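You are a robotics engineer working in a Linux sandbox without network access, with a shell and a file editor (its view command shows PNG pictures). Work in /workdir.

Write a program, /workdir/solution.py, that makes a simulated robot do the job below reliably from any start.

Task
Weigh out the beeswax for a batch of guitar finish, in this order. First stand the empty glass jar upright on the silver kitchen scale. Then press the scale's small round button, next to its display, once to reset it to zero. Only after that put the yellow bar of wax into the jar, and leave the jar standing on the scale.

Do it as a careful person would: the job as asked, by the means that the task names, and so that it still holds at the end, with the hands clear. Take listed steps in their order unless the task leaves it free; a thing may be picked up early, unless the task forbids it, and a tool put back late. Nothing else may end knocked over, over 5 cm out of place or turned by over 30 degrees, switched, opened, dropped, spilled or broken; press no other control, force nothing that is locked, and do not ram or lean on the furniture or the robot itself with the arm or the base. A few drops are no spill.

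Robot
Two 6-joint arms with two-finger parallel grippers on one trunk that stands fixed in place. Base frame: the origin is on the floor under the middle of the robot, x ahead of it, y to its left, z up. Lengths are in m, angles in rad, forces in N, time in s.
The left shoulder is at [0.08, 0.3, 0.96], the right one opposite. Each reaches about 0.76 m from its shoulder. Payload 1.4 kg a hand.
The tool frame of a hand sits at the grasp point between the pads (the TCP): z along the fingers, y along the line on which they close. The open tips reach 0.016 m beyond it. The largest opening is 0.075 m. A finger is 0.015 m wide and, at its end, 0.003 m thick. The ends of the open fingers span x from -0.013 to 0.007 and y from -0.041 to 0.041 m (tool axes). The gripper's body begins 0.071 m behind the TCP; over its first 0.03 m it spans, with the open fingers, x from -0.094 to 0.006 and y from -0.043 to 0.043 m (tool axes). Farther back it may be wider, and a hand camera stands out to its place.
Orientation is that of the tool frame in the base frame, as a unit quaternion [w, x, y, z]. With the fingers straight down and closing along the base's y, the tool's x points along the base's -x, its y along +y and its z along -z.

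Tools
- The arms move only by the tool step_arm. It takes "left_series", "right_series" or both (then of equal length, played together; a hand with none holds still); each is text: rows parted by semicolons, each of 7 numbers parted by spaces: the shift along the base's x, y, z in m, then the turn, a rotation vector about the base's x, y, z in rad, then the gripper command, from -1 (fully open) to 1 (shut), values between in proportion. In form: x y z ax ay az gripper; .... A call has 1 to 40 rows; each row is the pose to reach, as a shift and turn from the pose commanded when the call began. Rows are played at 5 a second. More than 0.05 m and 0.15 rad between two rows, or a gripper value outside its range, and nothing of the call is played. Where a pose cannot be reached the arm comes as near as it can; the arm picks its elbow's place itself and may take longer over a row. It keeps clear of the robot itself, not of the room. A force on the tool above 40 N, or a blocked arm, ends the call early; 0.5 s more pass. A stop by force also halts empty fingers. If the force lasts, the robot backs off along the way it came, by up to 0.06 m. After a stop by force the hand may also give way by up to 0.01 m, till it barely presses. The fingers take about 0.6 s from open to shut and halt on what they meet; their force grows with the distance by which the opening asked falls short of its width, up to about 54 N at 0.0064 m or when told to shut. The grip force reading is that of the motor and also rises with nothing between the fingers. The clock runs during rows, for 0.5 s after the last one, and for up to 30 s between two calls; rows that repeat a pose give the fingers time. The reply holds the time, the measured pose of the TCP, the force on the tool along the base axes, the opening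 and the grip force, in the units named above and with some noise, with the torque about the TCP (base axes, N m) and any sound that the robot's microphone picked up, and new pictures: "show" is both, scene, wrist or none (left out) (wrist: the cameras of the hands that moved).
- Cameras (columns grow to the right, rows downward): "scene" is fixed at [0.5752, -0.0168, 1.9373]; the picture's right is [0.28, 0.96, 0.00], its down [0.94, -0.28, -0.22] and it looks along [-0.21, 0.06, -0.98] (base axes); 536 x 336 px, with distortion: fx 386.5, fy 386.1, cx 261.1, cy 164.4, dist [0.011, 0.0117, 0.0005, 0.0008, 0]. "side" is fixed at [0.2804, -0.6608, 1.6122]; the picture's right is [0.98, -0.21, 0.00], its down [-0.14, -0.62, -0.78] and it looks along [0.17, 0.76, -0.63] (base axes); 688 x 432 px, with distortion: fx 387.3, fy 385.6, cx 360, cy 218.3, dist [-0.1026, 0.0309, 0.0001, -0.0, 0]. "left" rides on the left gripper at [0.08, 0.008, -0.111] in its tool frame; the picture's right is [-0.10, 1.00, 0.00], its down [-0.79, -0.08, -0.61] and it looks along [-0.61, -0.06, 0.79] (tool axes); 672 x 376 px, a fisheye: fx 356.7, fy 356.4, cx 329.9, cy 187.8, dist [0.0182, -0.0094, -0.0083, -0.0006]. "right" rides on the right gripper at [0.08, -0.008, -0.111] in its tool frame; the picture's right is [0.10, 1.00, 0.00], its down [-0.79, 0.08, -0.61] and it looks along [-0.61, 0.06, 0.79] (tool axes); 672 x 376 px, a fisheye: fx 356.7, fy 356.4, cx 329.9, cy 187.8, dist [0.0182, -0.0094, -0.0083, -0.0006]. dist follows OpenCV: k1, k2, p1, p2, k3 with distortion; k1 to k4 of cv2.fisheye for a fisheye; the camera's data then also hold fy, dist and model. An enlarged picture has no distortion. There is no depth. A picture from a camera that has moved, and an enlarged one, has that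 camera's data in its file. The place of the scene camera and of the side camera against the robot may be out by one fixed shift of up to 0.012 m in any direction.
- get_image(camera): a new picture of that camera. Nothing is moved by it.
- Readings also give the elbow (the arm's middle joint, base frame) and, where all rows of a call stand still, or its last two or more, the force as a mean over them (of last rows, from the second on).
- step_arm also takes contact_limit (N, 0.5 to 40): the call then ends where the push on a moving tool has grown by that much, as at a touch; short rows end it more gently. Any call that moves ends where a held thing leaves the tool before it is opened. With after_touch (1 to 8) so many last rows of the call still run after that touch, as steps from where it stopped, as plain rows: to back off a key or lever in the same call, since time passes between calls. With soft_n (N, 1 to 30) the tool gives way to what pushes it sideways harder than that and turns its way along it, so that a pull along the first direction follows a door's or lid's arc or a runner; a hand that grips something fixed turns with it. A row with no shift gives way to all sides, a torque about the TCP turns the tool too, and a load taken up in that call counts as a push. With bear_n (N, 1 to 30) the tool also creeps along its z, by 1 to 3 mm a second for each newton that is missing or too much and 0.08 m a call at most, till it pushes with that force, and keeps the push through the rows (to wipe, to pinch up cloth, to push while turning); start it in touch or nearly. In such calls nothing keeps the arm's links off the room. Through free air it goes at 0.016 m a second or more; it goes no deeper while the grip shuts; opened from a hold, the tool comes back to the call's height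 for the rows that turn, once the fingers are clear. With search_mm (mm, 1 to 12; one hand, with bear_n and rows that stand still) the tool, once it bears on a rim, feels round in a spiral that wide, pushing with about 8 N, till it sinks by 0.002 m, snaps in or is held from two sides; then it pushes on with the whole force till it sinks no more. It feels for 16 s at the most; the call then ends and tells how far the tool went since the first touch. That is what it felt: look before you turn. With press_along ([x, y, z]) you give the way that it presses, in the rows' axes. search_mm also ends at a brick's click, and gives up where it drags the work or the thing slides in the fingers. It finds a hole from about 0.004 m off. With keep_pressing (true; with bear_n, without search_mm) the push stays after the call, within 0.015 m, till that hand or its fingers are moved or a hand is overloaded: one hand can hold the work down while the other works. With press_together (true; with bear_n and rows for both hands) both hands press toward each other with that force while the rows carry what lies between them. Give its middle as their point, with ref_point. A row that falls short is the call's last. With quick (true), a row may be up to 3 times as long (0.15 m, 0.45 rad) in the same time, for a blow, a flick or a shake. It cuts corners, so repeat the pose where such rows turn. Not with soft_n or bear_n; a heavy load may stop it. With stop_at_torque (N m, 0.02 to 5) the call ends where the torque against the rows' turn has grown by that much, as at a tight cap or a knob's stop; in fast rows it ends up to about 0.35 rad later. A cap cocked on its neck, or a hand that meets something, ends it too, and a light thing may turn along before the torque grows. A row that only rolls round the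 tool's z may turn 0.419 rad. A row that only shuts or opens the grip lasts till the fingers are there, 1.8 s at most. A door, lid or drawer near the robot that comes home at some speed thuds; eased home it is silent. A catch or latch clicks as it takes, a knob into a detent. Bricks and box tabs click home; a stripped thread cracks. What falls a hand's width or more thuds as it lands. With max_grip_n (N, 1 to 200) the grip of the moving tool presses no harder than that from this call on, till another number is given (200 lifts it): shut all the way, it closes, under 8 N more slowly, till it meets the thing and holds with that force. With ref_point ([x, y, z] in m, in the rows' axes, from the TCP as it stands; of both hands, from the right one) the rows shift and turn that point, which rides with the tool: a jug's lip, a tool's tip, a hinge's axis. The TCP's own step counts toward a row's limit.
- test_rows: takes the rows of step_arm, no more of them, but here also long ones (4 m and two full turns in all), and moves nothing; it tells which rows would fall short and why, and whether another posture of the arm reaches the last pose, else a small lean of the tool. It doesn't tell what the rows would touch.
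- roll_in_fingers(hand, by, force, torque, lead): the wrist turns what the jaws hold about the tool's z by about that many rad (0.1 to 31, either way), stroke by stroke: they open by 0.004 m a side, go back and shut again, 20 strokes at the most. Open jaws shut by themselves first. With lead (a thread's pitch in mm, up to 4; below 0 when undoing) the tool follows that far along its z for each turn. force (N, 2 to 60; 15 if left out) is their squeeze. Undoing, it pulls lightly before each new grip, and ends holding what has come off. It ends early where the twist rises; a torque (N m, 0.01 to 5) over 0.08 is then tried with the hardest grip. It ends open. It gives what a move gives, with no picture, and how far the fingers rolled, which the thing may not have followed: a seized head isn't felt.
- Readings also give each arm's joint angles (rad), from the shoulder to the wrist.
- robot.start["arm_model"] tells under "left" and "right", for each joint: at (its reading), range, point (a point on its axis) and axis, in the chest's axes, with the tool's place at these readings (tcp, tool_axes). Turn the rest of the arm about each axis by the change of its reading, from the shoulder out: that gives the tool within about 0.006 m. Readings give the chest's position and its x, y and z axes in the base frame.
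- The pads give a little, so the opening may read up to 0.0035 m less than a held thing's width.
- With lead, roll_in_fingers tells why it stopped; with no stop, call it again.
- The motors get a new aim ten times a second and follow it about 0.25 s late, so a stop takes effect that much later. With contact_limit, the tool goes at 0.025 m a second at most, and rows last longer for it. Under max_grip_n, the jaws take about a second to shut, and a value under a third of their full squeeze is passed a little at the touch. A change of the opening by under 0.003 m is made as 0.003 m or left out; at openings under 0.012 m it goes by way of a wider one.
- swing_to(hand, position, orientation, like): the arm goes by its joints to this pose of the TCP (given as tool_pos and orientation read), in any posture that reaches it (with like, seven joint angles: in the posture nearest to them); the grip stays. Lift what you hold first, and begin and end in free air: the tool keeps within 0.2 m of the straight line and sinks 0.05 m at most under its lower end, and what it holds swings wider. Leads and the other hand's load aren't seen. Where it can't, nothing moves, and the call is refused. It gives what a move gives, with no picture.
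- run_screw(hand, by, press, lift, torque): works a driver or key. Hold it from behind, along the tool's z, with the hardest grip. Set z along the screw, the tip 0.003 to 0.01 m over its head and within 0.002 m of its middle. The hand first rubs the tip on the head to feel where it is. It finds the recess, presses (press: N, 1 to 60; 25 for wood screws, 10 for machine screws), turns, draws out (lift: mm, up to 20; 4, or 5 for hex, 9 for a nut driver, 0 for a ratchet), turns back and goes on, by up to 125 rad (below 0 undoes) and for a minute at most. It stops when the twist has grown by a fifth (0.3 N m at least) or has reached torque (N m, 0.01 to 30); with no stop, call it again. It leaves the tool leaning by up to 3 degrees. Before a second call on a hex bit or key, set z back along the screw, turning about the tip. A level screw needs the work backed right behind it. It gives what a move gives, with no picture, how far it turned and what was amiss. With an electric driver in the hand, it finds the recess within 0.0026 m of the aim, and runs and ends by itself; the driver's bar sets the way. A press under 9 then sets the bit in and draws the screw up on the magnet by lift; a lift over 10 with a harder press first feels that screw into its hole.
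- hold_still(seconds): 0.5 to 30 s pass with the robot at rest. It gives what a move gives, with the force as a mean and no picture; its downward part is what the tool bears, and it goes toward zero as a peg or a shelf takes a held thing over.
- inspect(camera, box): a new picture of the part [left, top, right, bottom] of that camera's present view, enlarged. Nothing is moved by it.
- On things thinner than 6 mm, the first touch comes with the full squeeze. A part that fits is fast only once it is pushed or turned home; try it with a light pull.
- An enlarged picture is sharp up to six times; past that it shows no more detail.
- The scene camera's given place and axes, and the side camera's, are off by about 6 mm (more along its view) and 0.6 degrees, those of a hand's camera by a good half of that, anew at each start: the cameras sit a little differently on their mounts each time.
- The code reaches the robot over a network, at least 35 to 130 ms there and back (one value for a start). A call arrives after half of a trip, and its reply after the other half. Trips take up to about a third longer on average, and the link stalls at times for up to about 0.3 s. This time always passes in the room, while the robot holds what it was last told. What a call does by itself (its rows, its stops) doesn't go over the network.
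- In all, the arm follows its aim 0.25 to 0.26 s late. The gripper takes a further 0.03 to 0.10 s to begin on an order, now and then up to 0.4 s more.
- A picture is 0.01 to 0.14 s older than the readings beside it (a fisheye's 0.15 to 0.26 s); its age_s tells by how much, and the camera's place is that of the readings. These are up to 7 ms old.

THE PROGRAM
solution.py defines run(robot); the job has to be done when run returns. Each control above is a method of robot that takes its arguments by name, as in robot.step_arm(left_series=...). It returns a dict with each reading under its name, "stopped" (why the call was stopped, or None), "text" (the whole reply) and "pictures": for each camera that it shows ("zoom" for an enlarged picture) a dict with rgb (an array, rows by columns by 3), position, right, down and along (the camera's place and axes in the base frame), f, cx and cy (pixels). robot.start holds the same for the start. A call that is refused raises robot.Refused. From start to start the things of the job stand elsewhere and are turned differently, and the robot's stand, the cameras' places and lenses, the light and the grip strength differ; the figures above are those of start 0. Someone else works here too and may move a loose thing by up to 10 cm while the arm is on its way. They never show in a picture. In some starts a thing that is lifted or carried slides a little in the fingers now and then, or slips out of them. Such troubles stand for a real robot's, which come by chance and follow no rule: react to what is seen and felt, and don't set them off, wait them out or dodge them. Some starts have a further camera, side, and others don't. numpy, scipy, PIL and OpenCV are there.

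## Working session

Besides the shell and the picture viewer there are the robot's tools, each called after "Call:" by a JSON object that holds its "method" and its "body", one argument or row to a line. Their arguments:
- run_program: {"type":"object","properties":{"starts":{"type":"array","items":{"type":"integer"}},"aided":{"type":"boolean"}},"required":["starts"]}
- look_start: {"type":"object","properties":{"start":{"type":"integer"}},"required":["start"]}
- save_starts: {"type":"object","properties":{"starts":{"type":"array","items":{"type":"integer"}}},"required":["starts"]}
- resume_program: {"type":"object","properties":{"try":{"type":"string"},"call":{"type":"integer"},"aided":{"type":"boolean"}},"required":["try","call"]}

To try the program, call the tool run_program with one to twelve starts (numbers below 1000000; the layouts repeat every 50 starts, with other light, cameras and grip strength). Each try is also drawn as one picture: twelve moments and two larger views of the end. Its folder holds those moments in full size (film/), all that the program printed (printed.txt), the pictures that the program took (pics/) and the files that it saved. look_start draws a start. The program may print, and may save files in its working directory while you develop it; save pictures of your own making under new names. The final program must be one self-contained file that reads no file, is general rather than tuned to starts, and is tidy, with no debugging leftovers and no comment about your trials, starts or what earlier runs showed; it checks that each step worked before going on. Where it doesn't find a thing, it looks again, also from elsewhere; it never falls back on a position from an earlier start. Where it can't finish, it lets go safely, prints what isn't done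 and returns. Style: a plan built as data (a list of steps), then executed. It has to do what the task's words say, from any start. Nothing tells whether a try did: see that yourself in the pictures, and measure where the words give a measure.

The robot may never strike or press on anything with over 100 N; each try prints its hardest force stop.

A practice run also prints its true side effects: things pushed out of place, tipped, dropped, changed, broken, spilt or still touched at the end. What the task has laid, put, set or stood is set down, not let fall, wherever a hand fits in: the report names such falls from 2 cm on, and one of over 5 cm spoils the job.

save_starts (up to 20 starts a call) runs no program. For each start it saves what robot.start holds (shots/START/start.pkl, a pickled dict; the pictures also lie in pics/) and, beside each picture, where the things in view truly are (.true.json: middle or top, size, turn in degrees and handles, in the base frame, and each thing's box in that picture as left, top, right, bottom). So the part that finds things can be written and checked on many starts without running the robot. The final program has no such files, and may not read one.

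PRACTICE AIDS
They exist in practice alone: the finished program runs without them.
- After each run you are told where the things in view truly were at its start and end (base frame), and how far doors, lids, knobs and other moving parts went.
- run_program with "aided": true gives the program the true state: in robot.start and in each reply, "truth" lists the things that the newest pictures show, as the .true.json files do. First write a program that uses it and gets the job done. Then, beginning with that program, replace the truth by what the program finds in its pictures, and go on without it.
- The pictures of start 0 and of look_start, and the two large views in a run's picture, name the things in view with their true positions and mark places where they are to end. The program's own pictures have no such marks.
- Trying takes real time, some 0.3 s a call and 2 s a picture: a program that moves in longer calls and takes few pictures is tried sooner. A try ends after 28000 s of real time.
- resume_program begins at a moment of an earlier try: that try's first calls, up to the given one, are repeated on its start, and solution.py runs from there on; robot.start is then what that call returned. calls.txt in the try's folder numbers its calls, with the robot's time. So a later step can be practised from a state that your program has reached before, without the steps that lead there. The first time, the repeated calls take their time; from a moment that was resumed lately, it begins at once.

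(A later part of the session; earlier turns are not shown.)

View /workdir/runs/009_start2/film.png

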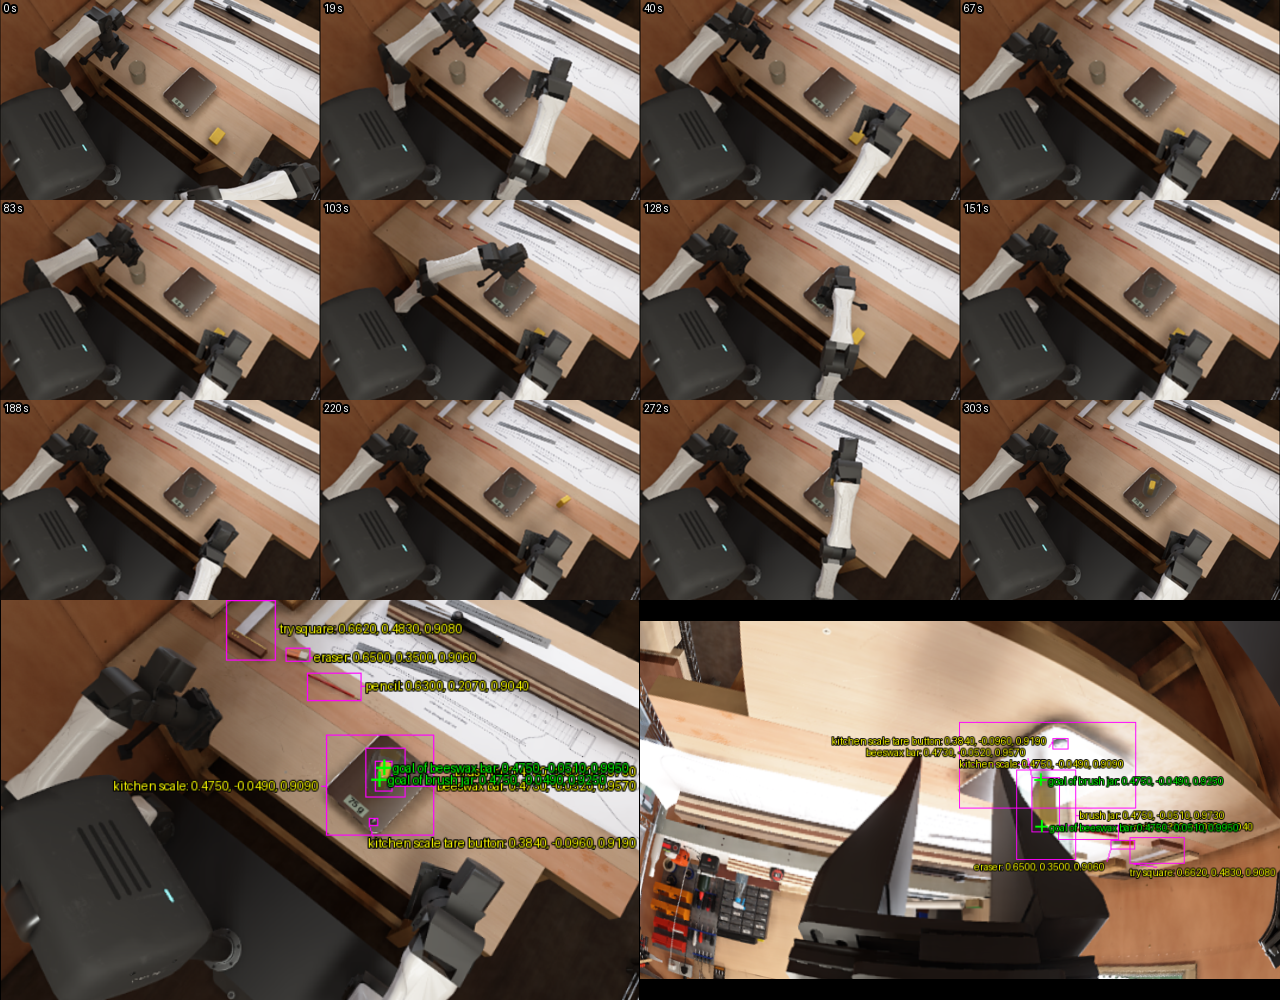

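```bash
cd /workdir; awk '/calibration/{p=1} p' runs/009_start2/log.txt | grep -v "shots" | cut -c1-230 | head -175
```

```text
[56] calibration 1800 0.49
[56] model 
[56] step stand the jar on the scale
[57] call t=55.7 l n1 [ 251.6  281.9 1082. ] dq[-11.2   4.5   0.6  -6.4  -7.6  -0.1] F[-1.7  1.4 -1.3] w75.0 g0.1 r n1 [ 250.9 -279.4 1082.5] dq[ 2.2  0.1 -4.2 -2.9  4.7 11.7] F[ 0.5  1.3 -0.3] w75.0 g0.0   
[58] call t=56.7 l n2 [ 251.6  281.9 1082. ] dq[-11.2   4.5   0.6  -6.4  -7.6  -0.1] F[-1.2  1.2 -2.1] w75.0 g0.2 r n2 [ 250.9 -279.3 1082.5] dq[ 2.9  0.2 -4.3 -2.7  4.6 10.4] F[ 0.9 -0.   1.4] w75.0 g0.1   
[62] edges [ 0.477 -0.048 -0.097] [0.5899999737739563, 0.36000001430511475, 0.550000011920929, 0.6499999761581421]
[62] spot scale 0.22 ok at [477. -48. 918.] moved [-73.  -48.   18.    0.    0.   -5.6] up 0.0 | err [2. 1. 9.] tilt 0 foot [0.9, 0.918]
[66] edges [ 0.477 -0.048 -0.092] [0.5400000214576721, 0.27000001072883606, 0.5899999737739563, 0.6600000262260437]
[66] spot scale 0.015 ok at [477.3 -47.8 918. ] moved [0.3 0.3 0.  0.  0.  0.3] up 0.0 | err [2.3 1.3 9. ] tilt 0 foot [0.9, 0.918]
[67] call t=60.6 l n1 [ 251.6  281.9 1082. ] dq[-11.2   4.5   0.6  -6.4  -7.6  -0.1] F[-0.8  1.5 -2.1] w75.0 g0.1 r n1 [ 250.9 -279.3 1082.5] dq[ 2.9  0.2 -4.3 -2.7  4.6 10.4] F[ 1.1 -0.   1.2] w75.0 g0.1   
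[68] call t=61.6 l n2 [ 251.6  281.9 1082. ] dq[-11.2   4.5   0.6  -6.4  -7.6  -0.1] F[-0.8  1.4 -1.9] w75.0 g0.0 r n2 [ 250.9 -279.3 1082.5] dq[ 2.9  0.2 -4.3 -2.7  4.6 10.4] F[0.8 0.2 1.3] w75.0 g0.0   
[69] call t=62.4 l n1 [ 251.6  281.9 1082. ] dq[-11.2   4.5   0.6  -6.4  -7.6  -0.1] F[-0.6  1.5 -1.8] w75.0 g0.1 r n1 [ 250.9 -279.3 1082.5] dq[ 2.9  0.2 -4.3 -2.7  4.6 10.4] F[0.9 0.2 1.1] w75.0 g0.0   
[70] call t=63.4 l n2 [ 251.6  281.9 1082. ] dq[-11.2   4.5   0.6  -6.4  -7.6  -0.1] F[-0.7  1.4 -2. ] w75.0 g0.0 r n2 [ 250.9 -279.3 1082.5] dq[ 2.9  0.2 -4.3 -2.7  4.6 10.4] F[1.  0.2 1.6] w75.0 g0.1   
[74] edges [0.381 0.194] [0.5099999904632568, 0.28999999165534973, 0.41999998688697815, 0.44999998807907104]
[74] spot jar 0.22 ok at [381.3 193.5 955. ] moved [-168.7  -56.5    0.     0.     0.     0. ] up 0.0 | err [2.3 1.5 0. ] tilt 0 foot [0.9, 1.01]
[78] edges [0.382 0.194] [0.5600000023841858, 0.18000000715255737, 0.44999998807907104, 0.5]
[78] spot jar 0.015 ok at [381.5 193.7 955. ] moved [0.2 0.2 0.  0.  0.  0. ] up 0.0 | err [2.5 1.7 0. ] tilt 0 foot [0.9, 1.01]
[79] call t=66.0 l n1 [ 251.6  281.9 1082. ] dq[-11.2   4.5   0.6  -6.4  -7.6  -0.1] F[-0.8  1.4 -1.7] w75.0 g0.0 r n1 [ 250.9 -279.3 1082.5] dq[ 2.9  0.2 -4.3 -2.7  4.6 10.4] F[1.2 0.4 1.1] w75.0 g0.0   
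[80] call t=66.9 l n2 [ 251.6  281.9 1082. ] dq[-11.2   4.5   0.6  -6.4  -7.6  -0.1] F[-0.8  1.3 -1.7] w75.0 g0.1 r n2 [ 250.9 -279.3 1082.5] dq[ 2.9  0.2 -4.3 -2.7  4.6 10.4] F[0.9 0.2 1.2] w75.0 g0.1   
[81] call t=67.7 l n1 [ 251.6  281.9 1082. ] dq[-11.2   4.5   0.6  -6.4  -7.6  -0.1] F[-0.7  1.5 -2. ] w75.0 g0.0 r n1 [ 250.9 -279.3 1082.5] dq[ 2.9  0.2 -4.3 -2.7  4.6 10.4] F[0.8 0.3 1.2] w75.0 g0.0   
[82] call t=68.7 l n2 [ 251.6  281.9 1082. ] dq[-11.2   4.5   0.6  -6.4  -7.6  -0.1] F[-0.7  1.1 -1.7] w75.0 g0.1 r n2 [ 250.9 -279.3 1082.5] dq[ 2.9  0.2 -4.3 -2.7  4.6 10.4] F[0.9 0.1 1.4] w75.0 g0.1   
[86] wax [ 0.372 -0.269  0.913] 134.532 0.962 4
[86] spot wax 0.22 ok at [ 372.5 -268.9  912.5] moved [-177.5  -18.9   12.5   -0.     0.    -2.5] up 0.0 | err [2.5 1.1 0.5] tilt 0 foot [0.9, 0.925]
[90] wax [ 0.372 -0.269  0.913] 106.954 1.0 4
[90] spot wax 0.015 ok at [ 372.1 -269.   912.5] moved [-0.4 -0.1 -0.   0.  -0.  -0.4] up 0.0 | err [2.1 1.  0.5] tilt 0 foot [0.9, 0.925]
[91] call t=72.6 l n1 [ 251.6  281.9 1082. ] dq[-11.2   4.5   0.6  -6.4  -7.6  -0.1] F[-0.6  1.5 -2.1] w75.0 g0.1 r n1 [ 250.9 -279.3 1082.5] dq[ 2.9  0.2 -4.3 -2.7  4.6 10.4] F[0.9 0.2 1.5] w75.0 g0.1   
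[92] call t=73.6 l n2 [ 251.6  281.9 1082. ] dq[-11.2   4.5   0.6  -6.4  -7.6  -0.1] F[-0.7  1.3 -1.9] w75.0 g0.0 r n2 [ 250.9 -279.3 1082.5] dq[ 2.9  0.2 -4.3 -2.7  4.6 10.4] F[0.8 0.2 1.2] w75.0 g0.2   
[96] display ()
[96] carry left cost 0.6 w 0.007
[96] route [14. 14. 14. 14. 14. 14. 14. 14.]
[97] call t=75.7 l n5 [ 388.9  229.7 1092. ] dq[-11.1  -4.3   9.1   8.8  -5.4 -11. ] F[0.3 1.3 0.9] w30.5 g0.1   
[97] settle [ 2.7 -4.6  2.7 -0.3 -0.7 -0. ]
[98] call t=76.5 l n1 [ 390.7  226.3 1093.5] dq[-10.5  -3.8   9.5   7.4  -6.5  -8.3] F[-4.2  2.7 -4.7] w30.5 g0.2   
[98] settle [ 0.9 -1.3  1.2  0.  -0.3 -0.1]
[101] edges [0.382 0.194] [0.5600000023841858, 0.1899999976158142, 0.5]
[101] spot jar 0.015 ok at [381.5 193.7 955. ] moved [0. 0. 0. 0. 0. 0.] up 0.0 | err [2.5 1.7 0. ] tilt 0 foot [0.9, 1.01]
[101] route [14. 14. 14. 14. 14. 14. 14. 14.]
[102] call t=78.0 l n2 [ 392.2  226.6 1044.3] dq[-5.9  9.7 -9.9  9.7 -5.3 -3.7] F[ 4.1 -1.6  3.6] w30.5 g0.1   
[102] settle [-0.7 -1.   0.6  0.  -0.6  0. ]
[106] edges [0.382 0.194] [0.5, 0.20999999344348907, 0.33000001311302185, 0.4699999988079071]
[106] spot jar 0.015 ok at [381.8 194.  955. ] moved [0.3 0.3 0.  0.  0.  0. ] up 0.0 | err [2.8 2.  0. ] tilt 0 foot [0.9, 1.01]
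[107] call t=79.9 l n3 [ 391.6  226.2 1030.4] dq[-2.9  8.4 -7.2 10.  -3.6 -1.3] F[ 2.6 -0.9  2.1] w30.5 g0.1   
[107] settle [ 0.  -1.   1.1 -0.  -0.7 -0. ]
[108] call t=80.7 l n1 [ 392.1  226.3 1031.2] dq[-2.5 10.3 -9.4 11.   1.9 -2.2] F[ 0.3 -0.3  1.2] w30.5 g0.2   
[108] settle [-0.5 -1.3  0.4 -0.3 -0.2 -0.2]
[109] call t=81.4 l n1 [ 392.   226.1 1031.2] dq[ -3.   13.3 -12.4  14.2   4.2  -4.4] F[2.9 0.3 2.2] w30.5 g0.1   
[109] settle [-0.4 -1.   0.4 -0.3 -0.3 -0.1]
[110] call t=82.7 l n3 [ 392.7  226.2 1018. ] dq[-0.2  7.8 -7.7  5.   3.9 -1.3] F[ 2.5 -0.6  1.9] w30.5 g0.1   
[110] settle [-1.1 -1.   0.3 -0.3 -0.2 -0.1]
[111] call t=83.4 l n1 [ 392.7  225.9 1017.4] dq[ -0.1  12.7 -10.1   5.8   6.2  -3.6] F[3.4 0.  0.8] w30.5 g0.2   
[111] settle [-1.2 -0.9  0.9 -0.3 -0.3 -0.1]
[112] call t=84.2 l n1 [ 391.9  225.  1017.7] dq[  0.6  13.4 -10.2   6.1   6.3  -0.4] F[1.7 0.3 0.1] w30.5 g0.0   
[112] settle [-0.4 -0.   0.6 -0.1 -0.2 -0.1]
[113] call t=85.4 l n3 [ 392.2  225.9 1004.5] dq[-0.2  6.2 -5.6  4.3  2.6  1.2] F[2.9 0.  2.6] w30.5 g0.1   
[113] settle [-0.6 -0.3  0.5 -0.1 -0.3 -0.1]
[114] call t=87.6 l n4 [ 392.7  226.  1004.7] dq[ 0.4  4.9 -3.6 -0.   5.1  1. ] F[0.1 0.1 0.1] w5.3 g35.1 {'max_grip_n': 35}  
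[118] follow jar [-0.001 -0.002  0.002 -0.025  0.01 ] 0.39976013
[118] held jar  ok at [382.6 194.  956.6] moved [-1.  -2.   2.  -1.4  0.6 -0. ] up 1.4 | err [2.6 2.  0.6] tilt 1 foot [0.9, 1.012]
[119] call t=90.4 l n7 [ 388.1  228.1 1035.3] dq[-2.   2.5 14.7 11.9 -0.7 -3.3] F[-3.  -0.5 -4.9] w5.3 g34.6   
[119] settle [ 5.  -1.   7.3 -0.4 -1.6  0.2]
[120] call t=91.2 l n1 [ 389.4  227.9 1037.3] dq[-0.8  4.4 17.  17.9  2.1 -3.1] F[-3.5  0.4 -5.4] w5.3 g35.1   
[120] settle [ 3.6 -1.2  5.3 -0.4 -1.2  0. ]
[121] call t=92.0 l n1 [ 390.7  227.8 1039.5] dq[-2.5  4.9 18.2 21.6  1.  -5.4] F[-2.4  0.  -5.2] w5.3 g35.3   
[121] settle [ 2.4 -0.7  3.1 -0.2 -0.8  0.1]
[122] call t=92.8 l n1 [ 391.8  227.7 1041.1] dq[-3.2  7.  15.7 26.4  0.8 -7.3] F[-4.   0.  -6.3] w5.3 g34.6   
[122] settle [ 1.3 -0.6  1.5 -0.2 -0.5  0.1]
[126] follow jar [ 0.    -0.    -0.001 -0.005 -0.005] 0.3707435
[126] held jar  ok at [380.6 194.6 992.6] moved [ 0.  -0.5 -0.5 -0.3 -0.3 -0. ] up 1.6 | err [2.6 1.6 0.6] tilt 2 foot [0.936, 1.048]
[126] goal [477.3 -47.8 918. ] (np.float64(0.22500551299469834),)
[126] route [14. 14. 14. 14. 14. 14. 14. 14.]
[127] call t=97.2 l n14 [ 484.6  -16.9 1036.7] dq[ -4.4  29.6 -41.1  42.3  -9.   -7. ] F[ 7.1 -5.4  3.4] w5.0 g34.1   
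[127] settle [ 0.5 -3.4  5.9 -1.  -1.6  0.3]
[128] call t=98.0 l n1 [ 483.9  -18.  1033.7] dq[ -1.8  40.6 -42.5  47.3   0.2  -6.4] F[ 0.9 -0.4 -0.8] w5.0 g34.2   
[128] settle [ 1.2 -2.4  9.  -1.6 -1.5 -0.1]
[129] call t=98.7 l n1 [ 483.5  -17.6 1030.9] dq[-2.2 23.9  7.4 19.5  2.4 -8.4] F[ 2.3 -1.6 -1.6] w5.0 g34.8   
[129] settle [ 1.7 -2.7 11.9 -1.5 -1.4 -0. ]
[130] call t=99.5 l n1 [ 483.9  -18.8 1038. ] dq[-2.1 22.7  2.6 21.8  2.  -8.2] F[ 8.3 -6.8  3.9] w5.0 g34.8   
[130] settle [ 1.3 -1.5  4.8 -0.7 -0.7  0. ]
[131] call t=100.3 l n1 [ 484.2  -18.7 1041.3] dq[ -4.4  20.2   3.7  24.8  -3.6 -10.9] F[ 4.2 -4.   1.3] w5.0 g34.9   
[131] settle [ 1.8 -0.5  1.5 -0.2 -0.5  0.3]
[132] call t=101.1 l n1 [ 484.1  -18.9 1041.2] dq[-2.6 24.2 -2.  33.6 -1.6 -9.6] F[-1.2  2.2 -3.7] w5.0 g34.6   
[132] settle [ 1.3 -1.1  1.6 -0.4 -0.5  0. ]
[133] call t=101.9 l n1 [ 484.9  -20.  1044.3] dq[-2.  22.9 -6.6 34.1 -0.3 -5.6] F[ 2.1 -0.7 -1.3] w5.0 g35.0   
[137] edges [ 0.478 -0.048 -0.097] [0.46000000834465027, 0.28999999165534973, 0.2199999988079071, 0.6000000238418579]
[137] spot scale 0.015 ok at [477.5 -48.  918. ] moved [ 0.3 -0.3  0.   0.   0.  -0.3] up 0.0 | err [2.5 1.  9. ] tilt 0 foot [0.9, 0.918]
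[141] follow jar [-0.001 -0.001 -0.001  0.005  0.005] 0.29150784
[141] held jar  ok at [476.4 -48.9 991.6] moved [-1.  -1.  -1.   0.3  0.3  0. ] up 0.3 | err [2.4 1.1 0.6] tilt 0 foot [0.936, 1.046]
[141] goal [477.5 -48.  918. ] (np.float64(0.21134973749918262),)
[141] route [14. 14. 14. 14. 14. 14. 14. 14.]
[142] call t=104.5 l n1 [ 482.2  -16.6 1032.8] dq[ 3.4  9.9 12.8 16.9  1.4  1.7] F[-7.4  6.8 -7.1] w5.0 g35.1   
[142] settle [ 4.4 -1.7 10.8 -1.4 -1.7  0. ]
[143] call t=105.2 l n1 [ 484.3  -16.3 1036.9] dq[ 2.2 22.3 -4.9 33.8  1.6  2.3] F[-0.2 -0.9 -2.6] w5.0 g35.3   
[143] settle [ 2.9 -1.   6.7 -1.1 -1.3  0. ]
[144] call t=106.3 l n1 [ 484.5  -16.3 1038.7] dq[  3.4  27.1 -12.4  39.9   2.    2. ] F[ 5.7 -5.3  1.1] w5.0 g34.7   
[144] settle [ 2.7 -1.   4.9 -0.9 -1.1  0.1]
[145] call t=107.0 l n1 [ 485.7  -16.3 1037.7] dq[ 2.8 22.5  9.7 23.4  0.9  1.7] F[ 4.2 -4.5  1.9] w5.0 g34.6   
[145] settle [ 1.5 -1.   6.  -0.6 -0.8  0. ]
[146] call t=107.8 l n1 [ 486.7  -16.6 1038.5] dq[ 3.  30.9  1.1 30.   2.5 -1.7] F[ 0.  -1.5 -2.7] w5.0 g34.3   
[146] settle [ 0.5 -0.7  5.2 -0.7 -0.6  0.1]
[147] call t=108.6 l n1 [ 486.9  -17.3 1041.6] dq[ 2.9 27.9  6.9 25.4  0.2 -3. ] F[-2.3  0.4 -4.3] w5.0 g34.3   
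[147] settle [ 0.3  0.   2.1 -0.2 -0.2  0.2]
[148] call t=109.4 l n1 [ 487.2  -17.4 1043.1] dq[ 2.6 29.3  3.6 26.8 -1.3 -4.1] F[-1.6 -0.4 -3.5] w5.0 g34.5   
[149] call t=111.6 l n7 [ 486.3  -17.2 1026.1] dq[-2.1 -3.4  3.9  0.7 -3.3 -5.9] F[ 7.9 -8.9  6.4] w5.0 g34.5   
[149] settle [ 0.7 -0.7 -0.3 -0.1 -0.1  0.3]
[153] follow jar [-0.    -0.003  0.002 -0.015  0.   ] 0.2757072
[153] held jar  ok at [476.  -48.9 975.2] moved [-0.5 -2.5  2.  -0.9  0.  -0. ] up 0.8 | err [2.  0.1 2.2] tilt 1 foot [0.918, 1.029]
[154] call t=114.8 l n4 [ 485.6  -18.  1025.5] dq[ 0.2 -4.6  8.2 -2.  -2.  -3.9] F[-0.2  0.2  0.1] w27.2 g0.0 {'max_grip_n': 35}  
[155] call t=117.4 l n10 [ 484.5  -14.6 1077.4] dq[-2.6  2.1  6.8 -5.1 -2.8 -0.5] F[ 6.4 -6.1  3.6] w27.2 g0.3   
[155] route [14. 14. 14. 14. 14. 14. 14. 14.]
[156] call t=120.2 l n11 [ 251.   279.4 1083.2] dq[ 11.3  -4.8   3.1 -11.4   4.8   6.9] F[2.3 1.2 3.7] w27.2 g0.0   
[157] call t=121.2 l n2 [ 250.9  279.9 1083.2] dq[ 10.3  -5.6   3.5 -11.5   7.2   9.4] F[ 1.  -0.4  1.7] w27.2 g0.0   
[161] edges [ 0.477 -0.049 -0.098] [0.5899999737739563, 0.23000000417232513, 0.6100000143051147, 0.6100000143051147]
[161] spot scale 0.015 ok at [477.3 -48.5 918. ] moved [-0.2 -0.5  0.   0.   0.  -0. ] up 0.0 | err [2.3 0.5 9. ] tilt 0 foot [0.9, 0.918]
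[165] edges [ 0.476 -0.049] [0.41999998688697815, 0.15000000596046448, 0.27000001072883606, 0.4399999976158142]
[165] spot jar 0.015 ok at [476.3 -49.  973. ] moved [-0.7  1.5 -2.   0.9  0.   0. ] up 0.0 | err [2.3 1.  0. ] tilt 0 foot [0.918, 1.028]
[169] wax [ 0.372 -0.269  0.913] 122.306 1.0 4
[169] spot wax 0.015 ok at [ 372.  -269.2  912.5] moved [-0.1 -0.2  0.   0.  -0.   0.1] up 0.0 | err [2.  0.8 0.5] tilt 0 foot [0.9, 0.925]
[173] display ()
[173] step zero the scale
[177] display ()
[177] route [14. 14. 14. 14. 14. 14. 14. 14.]
[178] call t=128.5 r n16 [ 390.3 -101.9  977.3] dq[-5.5 -6.2  0.3  0.3 -0.1  8.7] F[-4.  -2.1 -1.3] w0.0 g38.3   
[178] settle [-0.8  2.7 -2.2 -0.1  0.1  0.9]
[179] call t=129.3 r n1 [ 389.1 -100.6  976.1] dq[-5.5 -8.   2.4  2.2 -0.7  3.4] F[-4.8 -2.7 -2.1] w0.0 g37.8   
[179] settle [ 0.3  1.4 -1.  -0.   0.   0.1]
[183] edges [ 0.477 -0.049 -0.1  ] [0.44999998807907104, 0.27000001072883606, 0.6700000166893005, 0.550000011920929]
[183] spot scale 0.015 ok at [476.8 -49.2 918. ] moved [-0.5 -0.8  0.   0.   0.  -0.1] up 0.0 | err [ 1.8 -0.3  9. ] tilt 0 foot [0.9, 0.918]
[184] call t=131.2 r n3 [ 389.6 -100.8  957.8] dq[-1.8  0.9 -2.   3.7  0.3 -4.3] F[2.6 1.2 0.9] w0.0 g38.1   
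[184] settle [-0.4  1.2 -0.2  0.1 -0.1 -0.1]
[185] call t=131.9 r n1 [ 389.5 -100.3  957.6] dq[-2.4  2.  -3.2  5.   0.5 -5.5] F[2.8 1.7 1.4] w0.0 g38.4   
[185] settle [-0.5  1.   0.   0.1 -0.1 -0. ]
[186] call t=133.1 r n3 [ 390.5 -100.5  942.1] dq[-2.7 -1.7 -5.4  5.4  0.4 -4.5] F[-0.7 -0.2 -0.1] w0.0 g38.5   
[186] settle [-0.9  0.9 -1.9 -0.   0.1 -0. ]
[187] call t=133.9 r n1 [ 389.6 -100.   939.9] dq[-2.6 -1.9 -1.2  2.4 -0.2 -5.3] F[1.5 1.2 1.1] w0.0 g37.7   
[187] settle [-0.3  1.   0.2 -0.   0.  -0. ]
[188] call t=134.7 r n1 [ 390.  -100.4  938.6] dq[-1.9 -3.5 -0.9  2.4  0.4 -3.7] F[2.2 1.1 1. ] w0.0 g38.1   
[188] press -2.0 [ 0.5 -1.1  3.5  0.8 -2.7  0.5] -0.0
[190] call t=135.6 r n1 [390.5 -99.9 938.2] dq[-1.8 -3.3 -7.5  6.9 -0.4 -3.3] F[ 0.6 -0.1  1.1] w0.0 g37.9   
[190] press 0.0 [ 1.  -0.7  3.   2.5 -4.   0.5] -0.0
[192] call t=136.4 r n1 [ 390.8 -100.   937.4] dq[-2.  -5.7 -8.8  7.9  0.6 -3.1] F[2.9 2.4 3.4] w0.0 g38.7   
[192] press 2.0 [ 1.3 -0.7  2.2  3.  -6.8  0.5] 0.0007
[194] call t=137.3 r n1 [390.6 -99.6 936.9] dq[ -1.   -2.1 -20.1  19.9   0.5  -2.7] F[2.3 0.8 3.4] w0.0 g38.1   {'heard': 'click'}
[194] press 4.0 [ 1.3 -0.7  1.8  0.9 -2.9  0.1] 0.0011
[196] call t=138.2 r n1 [390.4 -99.8 936.4] dq[ -1.5 -10.1 -14.5  16.   -0.2  -2.3] F[5.  2.7 5.9] w0.0 g38.4   
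[196] press 6.0 [ 1.  -0.7  1.2  4.6 -8.  -0.3] 0.0014
[198] call t=139.1 r n1 [ 390.6 -100.   936.2] dq[ -1.9 -13.4 -17.   19.1   0.8  -2.3] F[5.1 1.  6.4] w0.0 g38.0   
[198] press 8.0 [  1.1  -0.8   1.    5.  -10.7  -0.4] 0.0014
[200] call t=139.9 r n1 [390.6 -99.9 936.1] dq[ -1.8 -14.4 -23.2  26.5   0.6  -3.8] F[4.2 1.8 8.1] w0.0 g38.3   
[200] press 10.0 [  1.1  -0.8   0.9   5.2 -10.5  -0.1] 0.0014
[202] call t=140.8 r n1 [ 390.6 -100.2  936. ] dq[ -2.1 -18.7 -24.7  29.6   1.5  -3.8] F[4.4 2.  8.3] w0.0 g38.2   
[202] press 12.0 [  1.   -1.    0.8   5.7 -13.3  -0.1] 0.0014
[204] call t=141.7 r n1 [ 390.7 -100.2  935.9] dq[ -2.3 -19.5 -31.1  36.9   1.5  -4. ] F[ 2.9  1.4 10.3] w0.0 g38.4   
[204] press 14.0 [  1.1  -1.    0.7   5.7 -13.3  -0.1] 0.0015
[206] call t=143.4 r n5 [ 388.8 -100.8  944.9] dq[-1.4 -9.2 14.  -8.8 -0.3 -2.8] F[-5.1 -2.1 -2.9] w0.0 g38.0   
[207] call t=146.0 r n10 [ 387.  -103.2 1001.3] dq[ -0.4 -10.5   8.9  -3.   -0.3  -0. ] F[-3.4 -2.2 -3.1] w0.0 g38.4   
[207] route [14. 14. 14. 14. 14. 14. 14. 14.]
[208] call t=149.8 r n16 [ 251.7 -279.7 1081.9] dq[ -4.    6.1  -5.7  -0.8  -6.7 -13.2] F[1.  0.3 0.2] w0.0 g38.1   
[209] call t=150.8 r n2 [ 251.7 -279.7 1081.9] dq[ -4.    6.1  -5.7  -0.8  -6.7 -13.2] F[ 0.3  0.6 -0.3] w0.0 g38.0   
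[213] display ()
[213] step put the wax into the jar
[217] display ()
[221] edges [ 0.477 -0.049] [0.38999998569488525, 0.25999999046325684, 0.3100000023841858, 0.4300000071525574]
[221] spot jar 0.015 ok at [476.8 -49.2 973. ] moved [ 0.5 -0.2  0.   0.   0.   0. ] up 0.0 | err [2.8 0.8 0. ] tilt 0 foot [0.918, 1.028]
[225] wax [ 0.372 -0.269  0.913] 122.927 1.0 4
[225] spot wax 0.015 ok at [ 372.1 -269.3  912.5] moved [ 0.1 -0.1 -0.  -0.   0.   0.2] up 0.0 | err [2.1 0.7 0.5] tilt 0 foot [0.9, 0.925]
[225] carry right cost 2.9 w 0.045
[225] route [14. 14. 14. 14. 14. 14. 14. 14.]
[226] call t=168.7 r n6 [ 359.9 -268.8 1020.3] dq[-4.3 -8.6 -7.2 13.5 -6.2 -8.7] F[1.1 0.7 4. ] w72.8 g0.1   
[226] settle [ 1.7  1.6 -3.2  0.1  0.1 -0.3]
[227] call t=169.4 r n1 [ 361.6 -268.1 1018.2] dq[ -5.4 -10.7  -2.3   5.2  -6.5 -11.1] F[-1.   0.2  2.4] w72.8 g0.0   
[227] settle [ 0.1  0.9 -1.1  0.1  0.3 -0.2]
[231] wax [ 0.372 -0.27   0.913] 82.496 1.0 3
[231] spot wax 0.015 ok at [ 371.8 -269.7  912.5] moved [-0.3 -0.4 -0.   0.   0.   0.3] up 0.0 | err [1.8 0.3 0.5] tilt 0 foot [0.9, 0.925]
[231] route [14. 14. 14. 14. 14. 14. 14. 14.]
[232] call t=171.8 r n2 [ 362.3 -268.8  971.1] dq[-3.7 -9.4 -6.3  6.8 -2.5 -3. ] F[-0.2  1.   2.8] w72.8 g0.2   
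```

```bash
cd /workdir; awk '/^\[232\] call/{p=1} p' runs/009_start2/log.txt | grep -v "shots\|route\|edges" | cut -c1-200 | head -120; tail -12 runs/009_start0/log.txt | cut -c1-200
```

```text
[232] call t=171.8 r n2 [ 362.3 -268.8  971.1] dq[-3.7 -9.4 -6.3  6.8 -2.5 -3. ] F[-0.2  1.   2.8] w72.8 g0.2   
[232] settle [-0.1  0.1 -4.  -0.1  0.5 -0.1]
[233] call t=172.6 r n1 [ 362.1 -268.7  966.6] dq[-3.6 -5.8 -2.5  3.4 -2.5 -3.4] F[-0.9 -0.5 -0.5] w72.8 g0.1   
[233] settle [ 0.2  0.5  0.4  0.1 -0.  -0. ]
[237] wax [ 0.372 -0.27   0.912] 44.926 1.0 3
[237] spot wax 0.015 ok at [ 371.5 -269.7  912.5] moved [-0.2  0.1 -0.  -0.  -0.   0.4] up 0.0 | err [1.5 0.3 0.5] tilt 0 foot [0.9, 0.925]
[238] call t=175.1 r n2 [ 362.4 -268.1  957.8] dq[  1.3  -5.5 -11.9  14.    4.5   2.9] F[-0.3  0.5  3.2] w72.8 g0.0   
[238] settle [-0.3  0.2 -4.1  0.   0.2  0.3]
[239] call t=175.9 r n1 [ 360.8 -268.7  953.3] dq[ 1.5 -8.7 -3.5 11.1  8.   4.4] F[0.6 1.  2.1] w72.8 g0.0   
[239] settle [ 1.4  0.6  0.3  0.1 -0.   0.3]
[240] call t=176.7 r n1 [ 361.4 -268.4  953.3] dq[ 1.1 -9.6 -2.6 11.2  7.   2.5] F[-1.1  0.9  2.3] w72.8 g0.0   
[240] settle [ 0.9  0.   0.3  0.1 -0.  -0.1]
[241] call t=177.7 r n2 [ 362.7 -268.1  944.5] dq[  0.3  -6.9 -11.7  14.9   2.1  -1.5] F[-0.2  1.4  2.8] w72.8 g0.1   
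[241] settle [-0.3  0.1 -4.3  0.1  0.2 -0. ]
[242] call t=178.5 r n1 [ 362.  -268.3  941.3] dq[  0.4 -10.6  -5.9   9.6   3.1  -2.4] F[-0.6 -0.7  2.3] w72.8 g0.0   
[242] settle [ 0.5  0.2 -1.1  0.1  0.2 -0. ]
[243] call t=179.3 r n1 [ 362.1 -268.2  940.5] dq[  1.3 -13.   -2.8   6.7   4.5  -2.9] F[-0.7  0.6  1.9] w72.8 g0.0   
[243] settle [ 0.4  0.2 -0.3  0.1  0.2 -0. ]
[244] call t=180.3 r n2 [ 362.8 -268.8  930. ] dq[-3.1 -8.1 -7.  11.1  0.5 -2. ] F[0.7 0.7 2.9] w72.8 g0.1   
[244] settle [-0.1  0.4 -3.3  0.   0.2  0. ]
[245] call t=181.1 r n1 [ 362.7 -268.1  927.7] dq[-0.7 -9.4 -3.7  6.9  2.2 -2.6] F[0.6 0.1 2.3] w72.8 g0.1   
[245] settle [-0.   0.7 -1.   0.1  0.2  0.1]
[246] call t=181.8 r n1 [ 362.7 -267.5  926.8] dq[ -0.1 -10.5  -0.5   2.5   2.4  -1.9] F[-0.3 -0.8  2.9] w72.8 g0.0   
[246] settle [-0.   0.5 -0.1  0.   0.2  0.1]
[247] call t=184.2 r n4 [ 362.7 -267.4  924.6] dq[ 0.8 -1.7 -0.8  1.3  3.3 -3. ] F[ 0.6 -0.4  0.5] w44.5 g33.9 {'max_grip_n': 35}  
[251] follow wax [ 0.001  0.002  0.003  0.005  0.008 -0.013] 145.392 0.812 3
[251] held wax  ok at [ 372.2 -268.4  913.1] moved [ 0.8  1.7  2.7  0.3  0.5 -0.7] up 0.7 | err [2.2 0.6 0.1] tilt 0 foot [0.9, 0.925]
[252] call t=186.7 r n7 [ 358.3 -269.3  954.4] dq[-2.2 10.  13.8  2.2 -1.8  0.1] F[-0.7  0.1 -5. ] w44.5 g33.6   
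[252] settle [ 3.9  0.4  8.4  0.1 -1.5 -0. ]
[253] call t=187.6 r n1 [ 359.6 -268.5  958.4] dq[ 1.7 10.1 15.5  4.4  0.5 -0. ] F[ 0.5 -1.6 -5.4] w44.5 g34.1   
[253] settle [ 2.5  0.7  4.5  0.2 -0.8  0.1]
[254] call t=188.4 r n1 [ 360.5 -269.2  961.4] dq[-2.5  7.2 15.7  7.4 -0.7  0.7] F[ 0.5  0.4 -3.2] w44.5 g33.5   
[254] settle [ 1.6  0.2  1.5  0.  -0.4  0. ]
[258] follow wax [-0.001 -0.     0.     0.011 -0.013 -0.003] 157.623 0.862 3
[258] held wax  ok at [ 369.3 -268.9  949.6] moved [-1.2 -0.3  0.1  0.7 -0.7 -0.2] up 0.8 | err [2.3 1.1 0.6] tilt 0 foot [0.936, 0.962]
[258] goal [ 575. -275.  935.] (np.float64(0.8565587550992769),)
[259] call t=196.4 r n33 [ 567.8 -283.1  972.6] dq[  3.4  -0.5  -1.5   8.   26.1 -11.4] F[-11.8   4.5  -3.4] w44.5 g33.4   
[259] settle [ 2.  -0.9  3.3  1.5 -0.3 -0.7]
[260] call t=197.3 r n1 [ 569.5 -284.3  975.4] dq[  2.7   1.5  -9.   12.1  19.9 -11.3] F[ 1.3 -0.6 -1.9] w44.5 g33.5   
[260] settle [ 0.2  0.3  0.6  0.7 -0.1 -0.2]
[263] spot jar 0.015 ok at [476.5 -49.  973. ] moved [-0.3  0.2  0.   0.   0.   0. ] up 0.0 | err [2.5 1.  0. ] tilt 0 foot [0.918, 1.028]
[267] follow wax [-0.     0.     0.002  0.003 -0.026  0.019] 165.768 0.862 4
[267] held wax  ok at [ 574.7 -275.1  966.1] moved [-0.1  0.3  1.7  0.2 -1.5  1.1] up 1.5 | err [1.7 0.9 1.1] tilt 89 foot [0.93, 1.0]
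[267] goal [ 575. -275.  935.] (np.float64(0.8638365408229632),)
[268] call t=199.3 r n1 [ 570.1 -284.2  973.8] dq[-1.   1.6 -3.8 -0.2  5.8 -7.8] F[ 6.8 -3.2  1.3] w44.5 g33.8   
[268] settle [-0.2  0.9  0.6  0.5  0.3 -0.3]
[269] call t=200.5 r n3 [ 570.1 -284.3  963.4] dq[ -1.1   0.  -19.8  18.2   6.2 -10. ] F[ 0.1 -1.2  1.2] w44.5 g33.6   
[269] settle [-0.1  0.8 -4.   0.5  0.3 -0.3]
[270] call t=201.3 r n1 [ 570.  -284.5  961. ] dq[ -2.   -0.6 -16.5  17.1   8.7  -7.3] F[ 0.2  0.2 -0.1] w44.5 g33.6   
[270] settle [ 0.1  0.7 -1.6  0.3 -0.  -0. ]
[271] call t=202.1 r n1 [ 569.5 -283.8  957.9] dq[-1.  -2.6 -6.8 10.4 12.3 -4.9] F[ 3.5 -2.6  1. ] w44.5 g34.0   
[271] settle [ 0.7  0.6  1.5  0.3 -0.2  0.1]
[272] call t=202.9 r n1 [ 569.4 -283.5  957.9] dq[-0.7 -0.4 -9.9 15.9 16.1 -6.7] F[ 2.9 -1.4 -0.4] w44.5 g33.4   
[272] settle [ 0.7  0.6  1.4  0.3 -0.4  0.1]
[273] call t=203.6 r n1 [ 570.4 -283.7  957.8] dq[-1.3 -1.7 -4.2  6.3 17.5 -4.8] F[ 3.6 -1.4  0.9] w44.5 g33.7   
[273] settle [-0.3  0.7  1.6  0.2  0.1  0.1]
[274] call t=204.4 r n1 [ 570.4 -283.9  957.6] dq[-2.  -1.6 -1.1  1.5 19.7 -4.9] F[-2.  -0.1 -0.3] w44.5 g33.5   
[274] settle [-0.3  0.7  1.8  0.2  0.1  0.1]
[275] call t=205.2 r n1 [ 570.  -283.5  957.6] dq[-2.2 -1.7  3.4 -1.8 19.1 -3.7] F[ 2.8 -1.8  0.7] w44.5 g33.5   
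[276] call t=206.4 r n3 [ 569.8 -284.5  947.2] dq[-1.1 -5.8 -6.1 10.7  8.3  0.5] F[0.  0.6 0.1] w44.5 g33.5   
[276] settle [ 0.5  0.9 -2.9  0.5 -0.1  0.1]
[277] call t=207.2 r n1 [ 570.6 -284.6  945.6] dq[ -1.6 -11.3   2.3  -1.3  11.    3.1] F[-0.2  0.6  2. ] w44.5 g34.2   
[277] settle [-0.2  0.8 -1.2  0.4  0.4  0.1]
[278] call t=207.9 r n1 [ 570.2 -284.1  945.2] dq[ -2.2 -11.1   1.9  -0.5   8.4  -2.6] F[-5.8  2.3  0.5] w44.5 g33.9   
[278] settle [ 0.1  0.2 -0.9  0.1  0.3 -0.1]
[282] follow wax [ 0.    -0.     0.    -0.004 -0.007  0.003] 159.058 0.888 4
[282] held wax  ok at [ 575.3 -275.3  936.1] moved [ 0.4 -0.1  0.3 -0.2 -0.4  0.2] up 0.8 | err [1.3 0.7 1.1] tilt 89 foot [0.9, 0.971]
[283] call t=210.4 r n4 [ 570.3 -284.3  945.6] dq[ -2.6 -10.5  -0.8   1.9   8.4  -3. ] F[ 0.5 -0.3 -0. ] w69.4 g0.0 {'max_grip_n': 35}  
[284] call t=213.1 r n10 [ 569.4 -283.7  997.2] dq[-1.2  3.6  6.9 -6.1 -0.4 -0.8] F[-5.6  2.6 -2.4] w69.4 g0.0   
[285] call t=218.7 r n25 [ 252.2 -279.9 1083.1] dq[-6.1  5.8 -9.3 -2.2 -3.8  3. ] F[ 3.1 -2.4  4.5] w69.4 g0.2   
[286] call t=219.7 r n2 [ 251.2 -279.2 1082.5] dq[-1.2  1.5 -4.8 -2.6 -2.4  3.6] F[ 1.3 -1.3  2.8] w69.4 g0.0   
[290] display ()
[294] spot jar 0.015 ok at [476.3 -49.  973. ] moved [-0.2  0.   0.   0.   0.   0. ] up 0.0 | err [2.3 1.  0. ] tilt 0 foot [0.918, 1.028]
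[298] wax [ 0.575 -0.276  0.935] 100.597 1.0 4
[298] spot wax 0.015 ok at [ 575.4 -275.7  935. ] moved [ 0.  -0.5 -0.3  0.2  0.4  0.4] up 0.0 | err [1.4 0.3 0. ] tilt 90 foot [0.9, 0.97]
[298] carry right cost 5.1 w 0.025
[299] call t=230.4 r n9 [ 563.7 -277.5 1066.9] dq[-5.   1.9 -9.2 -1.7 -6.9 -8.1] F[8.6 1.4 5.3] w53.5 g0.0   
[299] settle [-1.5  2.7 -2.1 -0.1  0.4 -0.2]
[300] call t=231.2 r n1 [ 562.1 -275.7 1063.6] dq[-3.4 -1.2  3.1 -5.6 -2.8 -5.1] F[-1.8 -0.5 -1. ] w53.5 g0.0   
[300] settle [ 0.2  0.9  1.2  0.1 -0.1  0.1]
[304] wax [ 0.576 -0.276  0.935] 206.198 1.0 4
[304] spot wax 0.015 ok at [ 575.5 -275.5  935. ] moved [ 0.1  0.2  0.  -0.   0.   0.2] up 0.0 | err [1.5 0.5 0. ] tilt 90 foot [0.9, 0.97]
[305] call t=234.1 r n2 [ 574.4 -275.4 1017.9] dq[ 1.3 -1.8 -5.7 -3.1  7.   1.8] F[-11.5  -0.9  -4.9] w53.5 g0.1   
[305] settle [-1.4  0.8 -2.9  0.3  0.6  0.3]
[306] call t=234.9 r n1 [ 573.3 -273.8 1014.6] dq[  1.4  -7.    9.7 -11.5  -0.1  -0.1] F[-8.7 -1.4 -3.9] w53.5 g0.0   
[306] settle [-0.2 -0.9  0.4 -0.2  0.1 -0.2]
[310] wax [ 0.576 -0.275  0.935] 418.077 0.625 4
[310] wax [ 0.576 -0.276  0.935] 327.645 0.712 4
[310] spot wax 0.015 NO at [ 575.7 -275.6  935.5] moved [  0.2  -0.1   0.5 169.3 -46.2   2.7] up 4.8 | err [1.7 0.4 0.5] tilt 90 foot [0.9, 0.97]
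[314] wax [ 0.576 -0.275  0.935] 209.072 1.0 4
[314] spot wax 0.12 ok at [ 575.5 -275.5  935. ] moved [-0.   0.  -0.  -0.  -0.  -1.2] up 0.0 | err [1.5 0.5 0. ] tilt 90 foot [0.9, 0.97]
[318] wax [ 0.576 -0.275  0.935] 199.831 1.0 4
[318] spot wax 0.015 ok at [ 575.6 -275.4  935. ] moved [ 0.1  0.   0.   0.   0.  -0.1] up 0.0 | err [1.6 0.6 0. ] tilt 90 foot [0.9, 0.97]
[319] call t=243.2 r n3 [ 574.2 -275.5  993.5] dq[-2.9 17.8 -2.   1.6 -5.8 -3.8] F[10.9  0.6  4.5] w53.5 g0.0   
[319] settle [-0.4  0.   8.3 -0.1 -1.1 -0.3]
[320] call t=244.0 r n1 [ 573.3 -275.4  997.1] dq[ -3.8  18.9  -4.6   6.2 -10.1  -6.3] F[8.  0.4 2.7] w53.5 g0.0   
[320] settle [ 0.4 -0.1  4.7 -0.2 -0.8 -0.3]
[321] call t=244.8 r n1 [ 573.3 -276.7 1002.1] dq[-3.4 12.9 -1.2  4.1 -2.2 -8.9] F[11.1  2.3  2.8] w53.5 g0.0   
[321] settle [ 0.4  1.9 -0.2  0.4 -0.1  0. ]
[322] call t=245.6 r n1 [ 573.3 -275.5 1002. ] dq[-2.3  7.4  9.3 -2.6  0.4 -9.5] F[4.  0.3 1.7] w53.5 g0.0   
[322] settle [ 0.4  1.7 -0.1  0.3  0.1  0.1]
[323] call t=246.4 r n1 [ 573.3 -274.8 1002.2] dq[-1.8  5.  12.8 -4.4  3.9 -9.5] F[ 4.6 -0.3  1.8] w53.5 g0.1   
[323] settle [ 0.4  1.  -0.3  0.3  0.1  0.1]
[324] call t=248.0 r n4 [ 573.2 -275.7  982.6] dq[-1.1 15.4 -7.1 10.7  1.7  0.8] F[13.4  1.6  4.1] w53.5 g0.1   
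[324] settle [ 1.   0.5  6.1  0.2 -1.1  0.1]
[325] call t=248.8 r n1 [ 574.8 -275.2  986.4] dq[-0.5 12.3 -2.9  2.9  2.4 -1.6] F[13.7  1.6  4.2] w53.5 g0.1   
[325] settle [-0.6  0.4  2.3  0.1 -0.1 -0. ]
[326] call t=249.7 r n1 [ 574.7 -275.5  986.6] dq[-1.2 13.8 -0.8  0.4  3.6 -0.6] F[5.6 0.5 0.9] w53.5 g0.1   
[326] settle [-0.5  0.4  2.1  0.1 -0.1  0. ]
[327] call t=250.5 r n1 [ 574.5 -276.   987.3] dq[-2.6 19.7 -9.8  6.7  3.5 -2.1] F[12.1  0.7  3.6] w53.5 g0.1   
[327] settle [-0.3  0.2  1.4  0.1 -0.2 -0. ]
[328] call t=251.3 r n1 [ 574.2 -275.2  988. ] dq[-0.8 19.7 -9.   6.5  5.3 -0.7] F[5.4 0.1 0.5] w53.5 g0.0   
[328] settle [-0.1  0.5  0.7  0.1 -0.1  0.1]
[329] call t=252.7 r n4 [ 573.6 -275.8  967.7] dq[-1.5 13.6  3.   2.4  1.6  0.4] F[8.1 1.6 2.5] w53.5 g0.0   
[329] settle [ 1.   0.6  7.8  0.2 -1.1  0.1]
[330] call t=253.4 r n1 [ 573.5 -275.6  970.7] dq[-1.1  8.5 18.1 -6.8  3.2  0.2] F[ 0.  -0.5 -2.2] w53.5 g0.2   
[330] settle [ 1.1  0.7  4.8  0.2 -0.5  0.1]
[331] call t=254.4 r n1 [ 574.8 -276.5  975.5] dq[-4.3 11.9  3.3  0.8  1.3 -0.4] F[11.2  0.9  2.2] w53.5 g0.1   
[331] settle [-0.2  0.7  0.  -0.  -0.1  0.1]
[332] call t=256.8 r n4 [ 573.5 -276.3  976.6] dq[-2.7  2.7 15.3 -3.8  3.4 -3.6] F[-0.3  0.1  0.8] w24.4 g33.2 {'max_grip_n': 35}  
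[173] display ()
[173] step zero the scale
[177] shots scene right left side
[177] display ()
[177] route [-1000 -1000 -1000 -1000 -1000 -1000 -1000 -1000]
[177] setback the way is blocked
[181] shots scene right left side
[181] display ()
[181] route [-1000 -1000 -1000 -1000 -1000 -1000 -1000 -1000]
[181] setback the way is blocked
[185] shots scene right left side
[185] display ()
```

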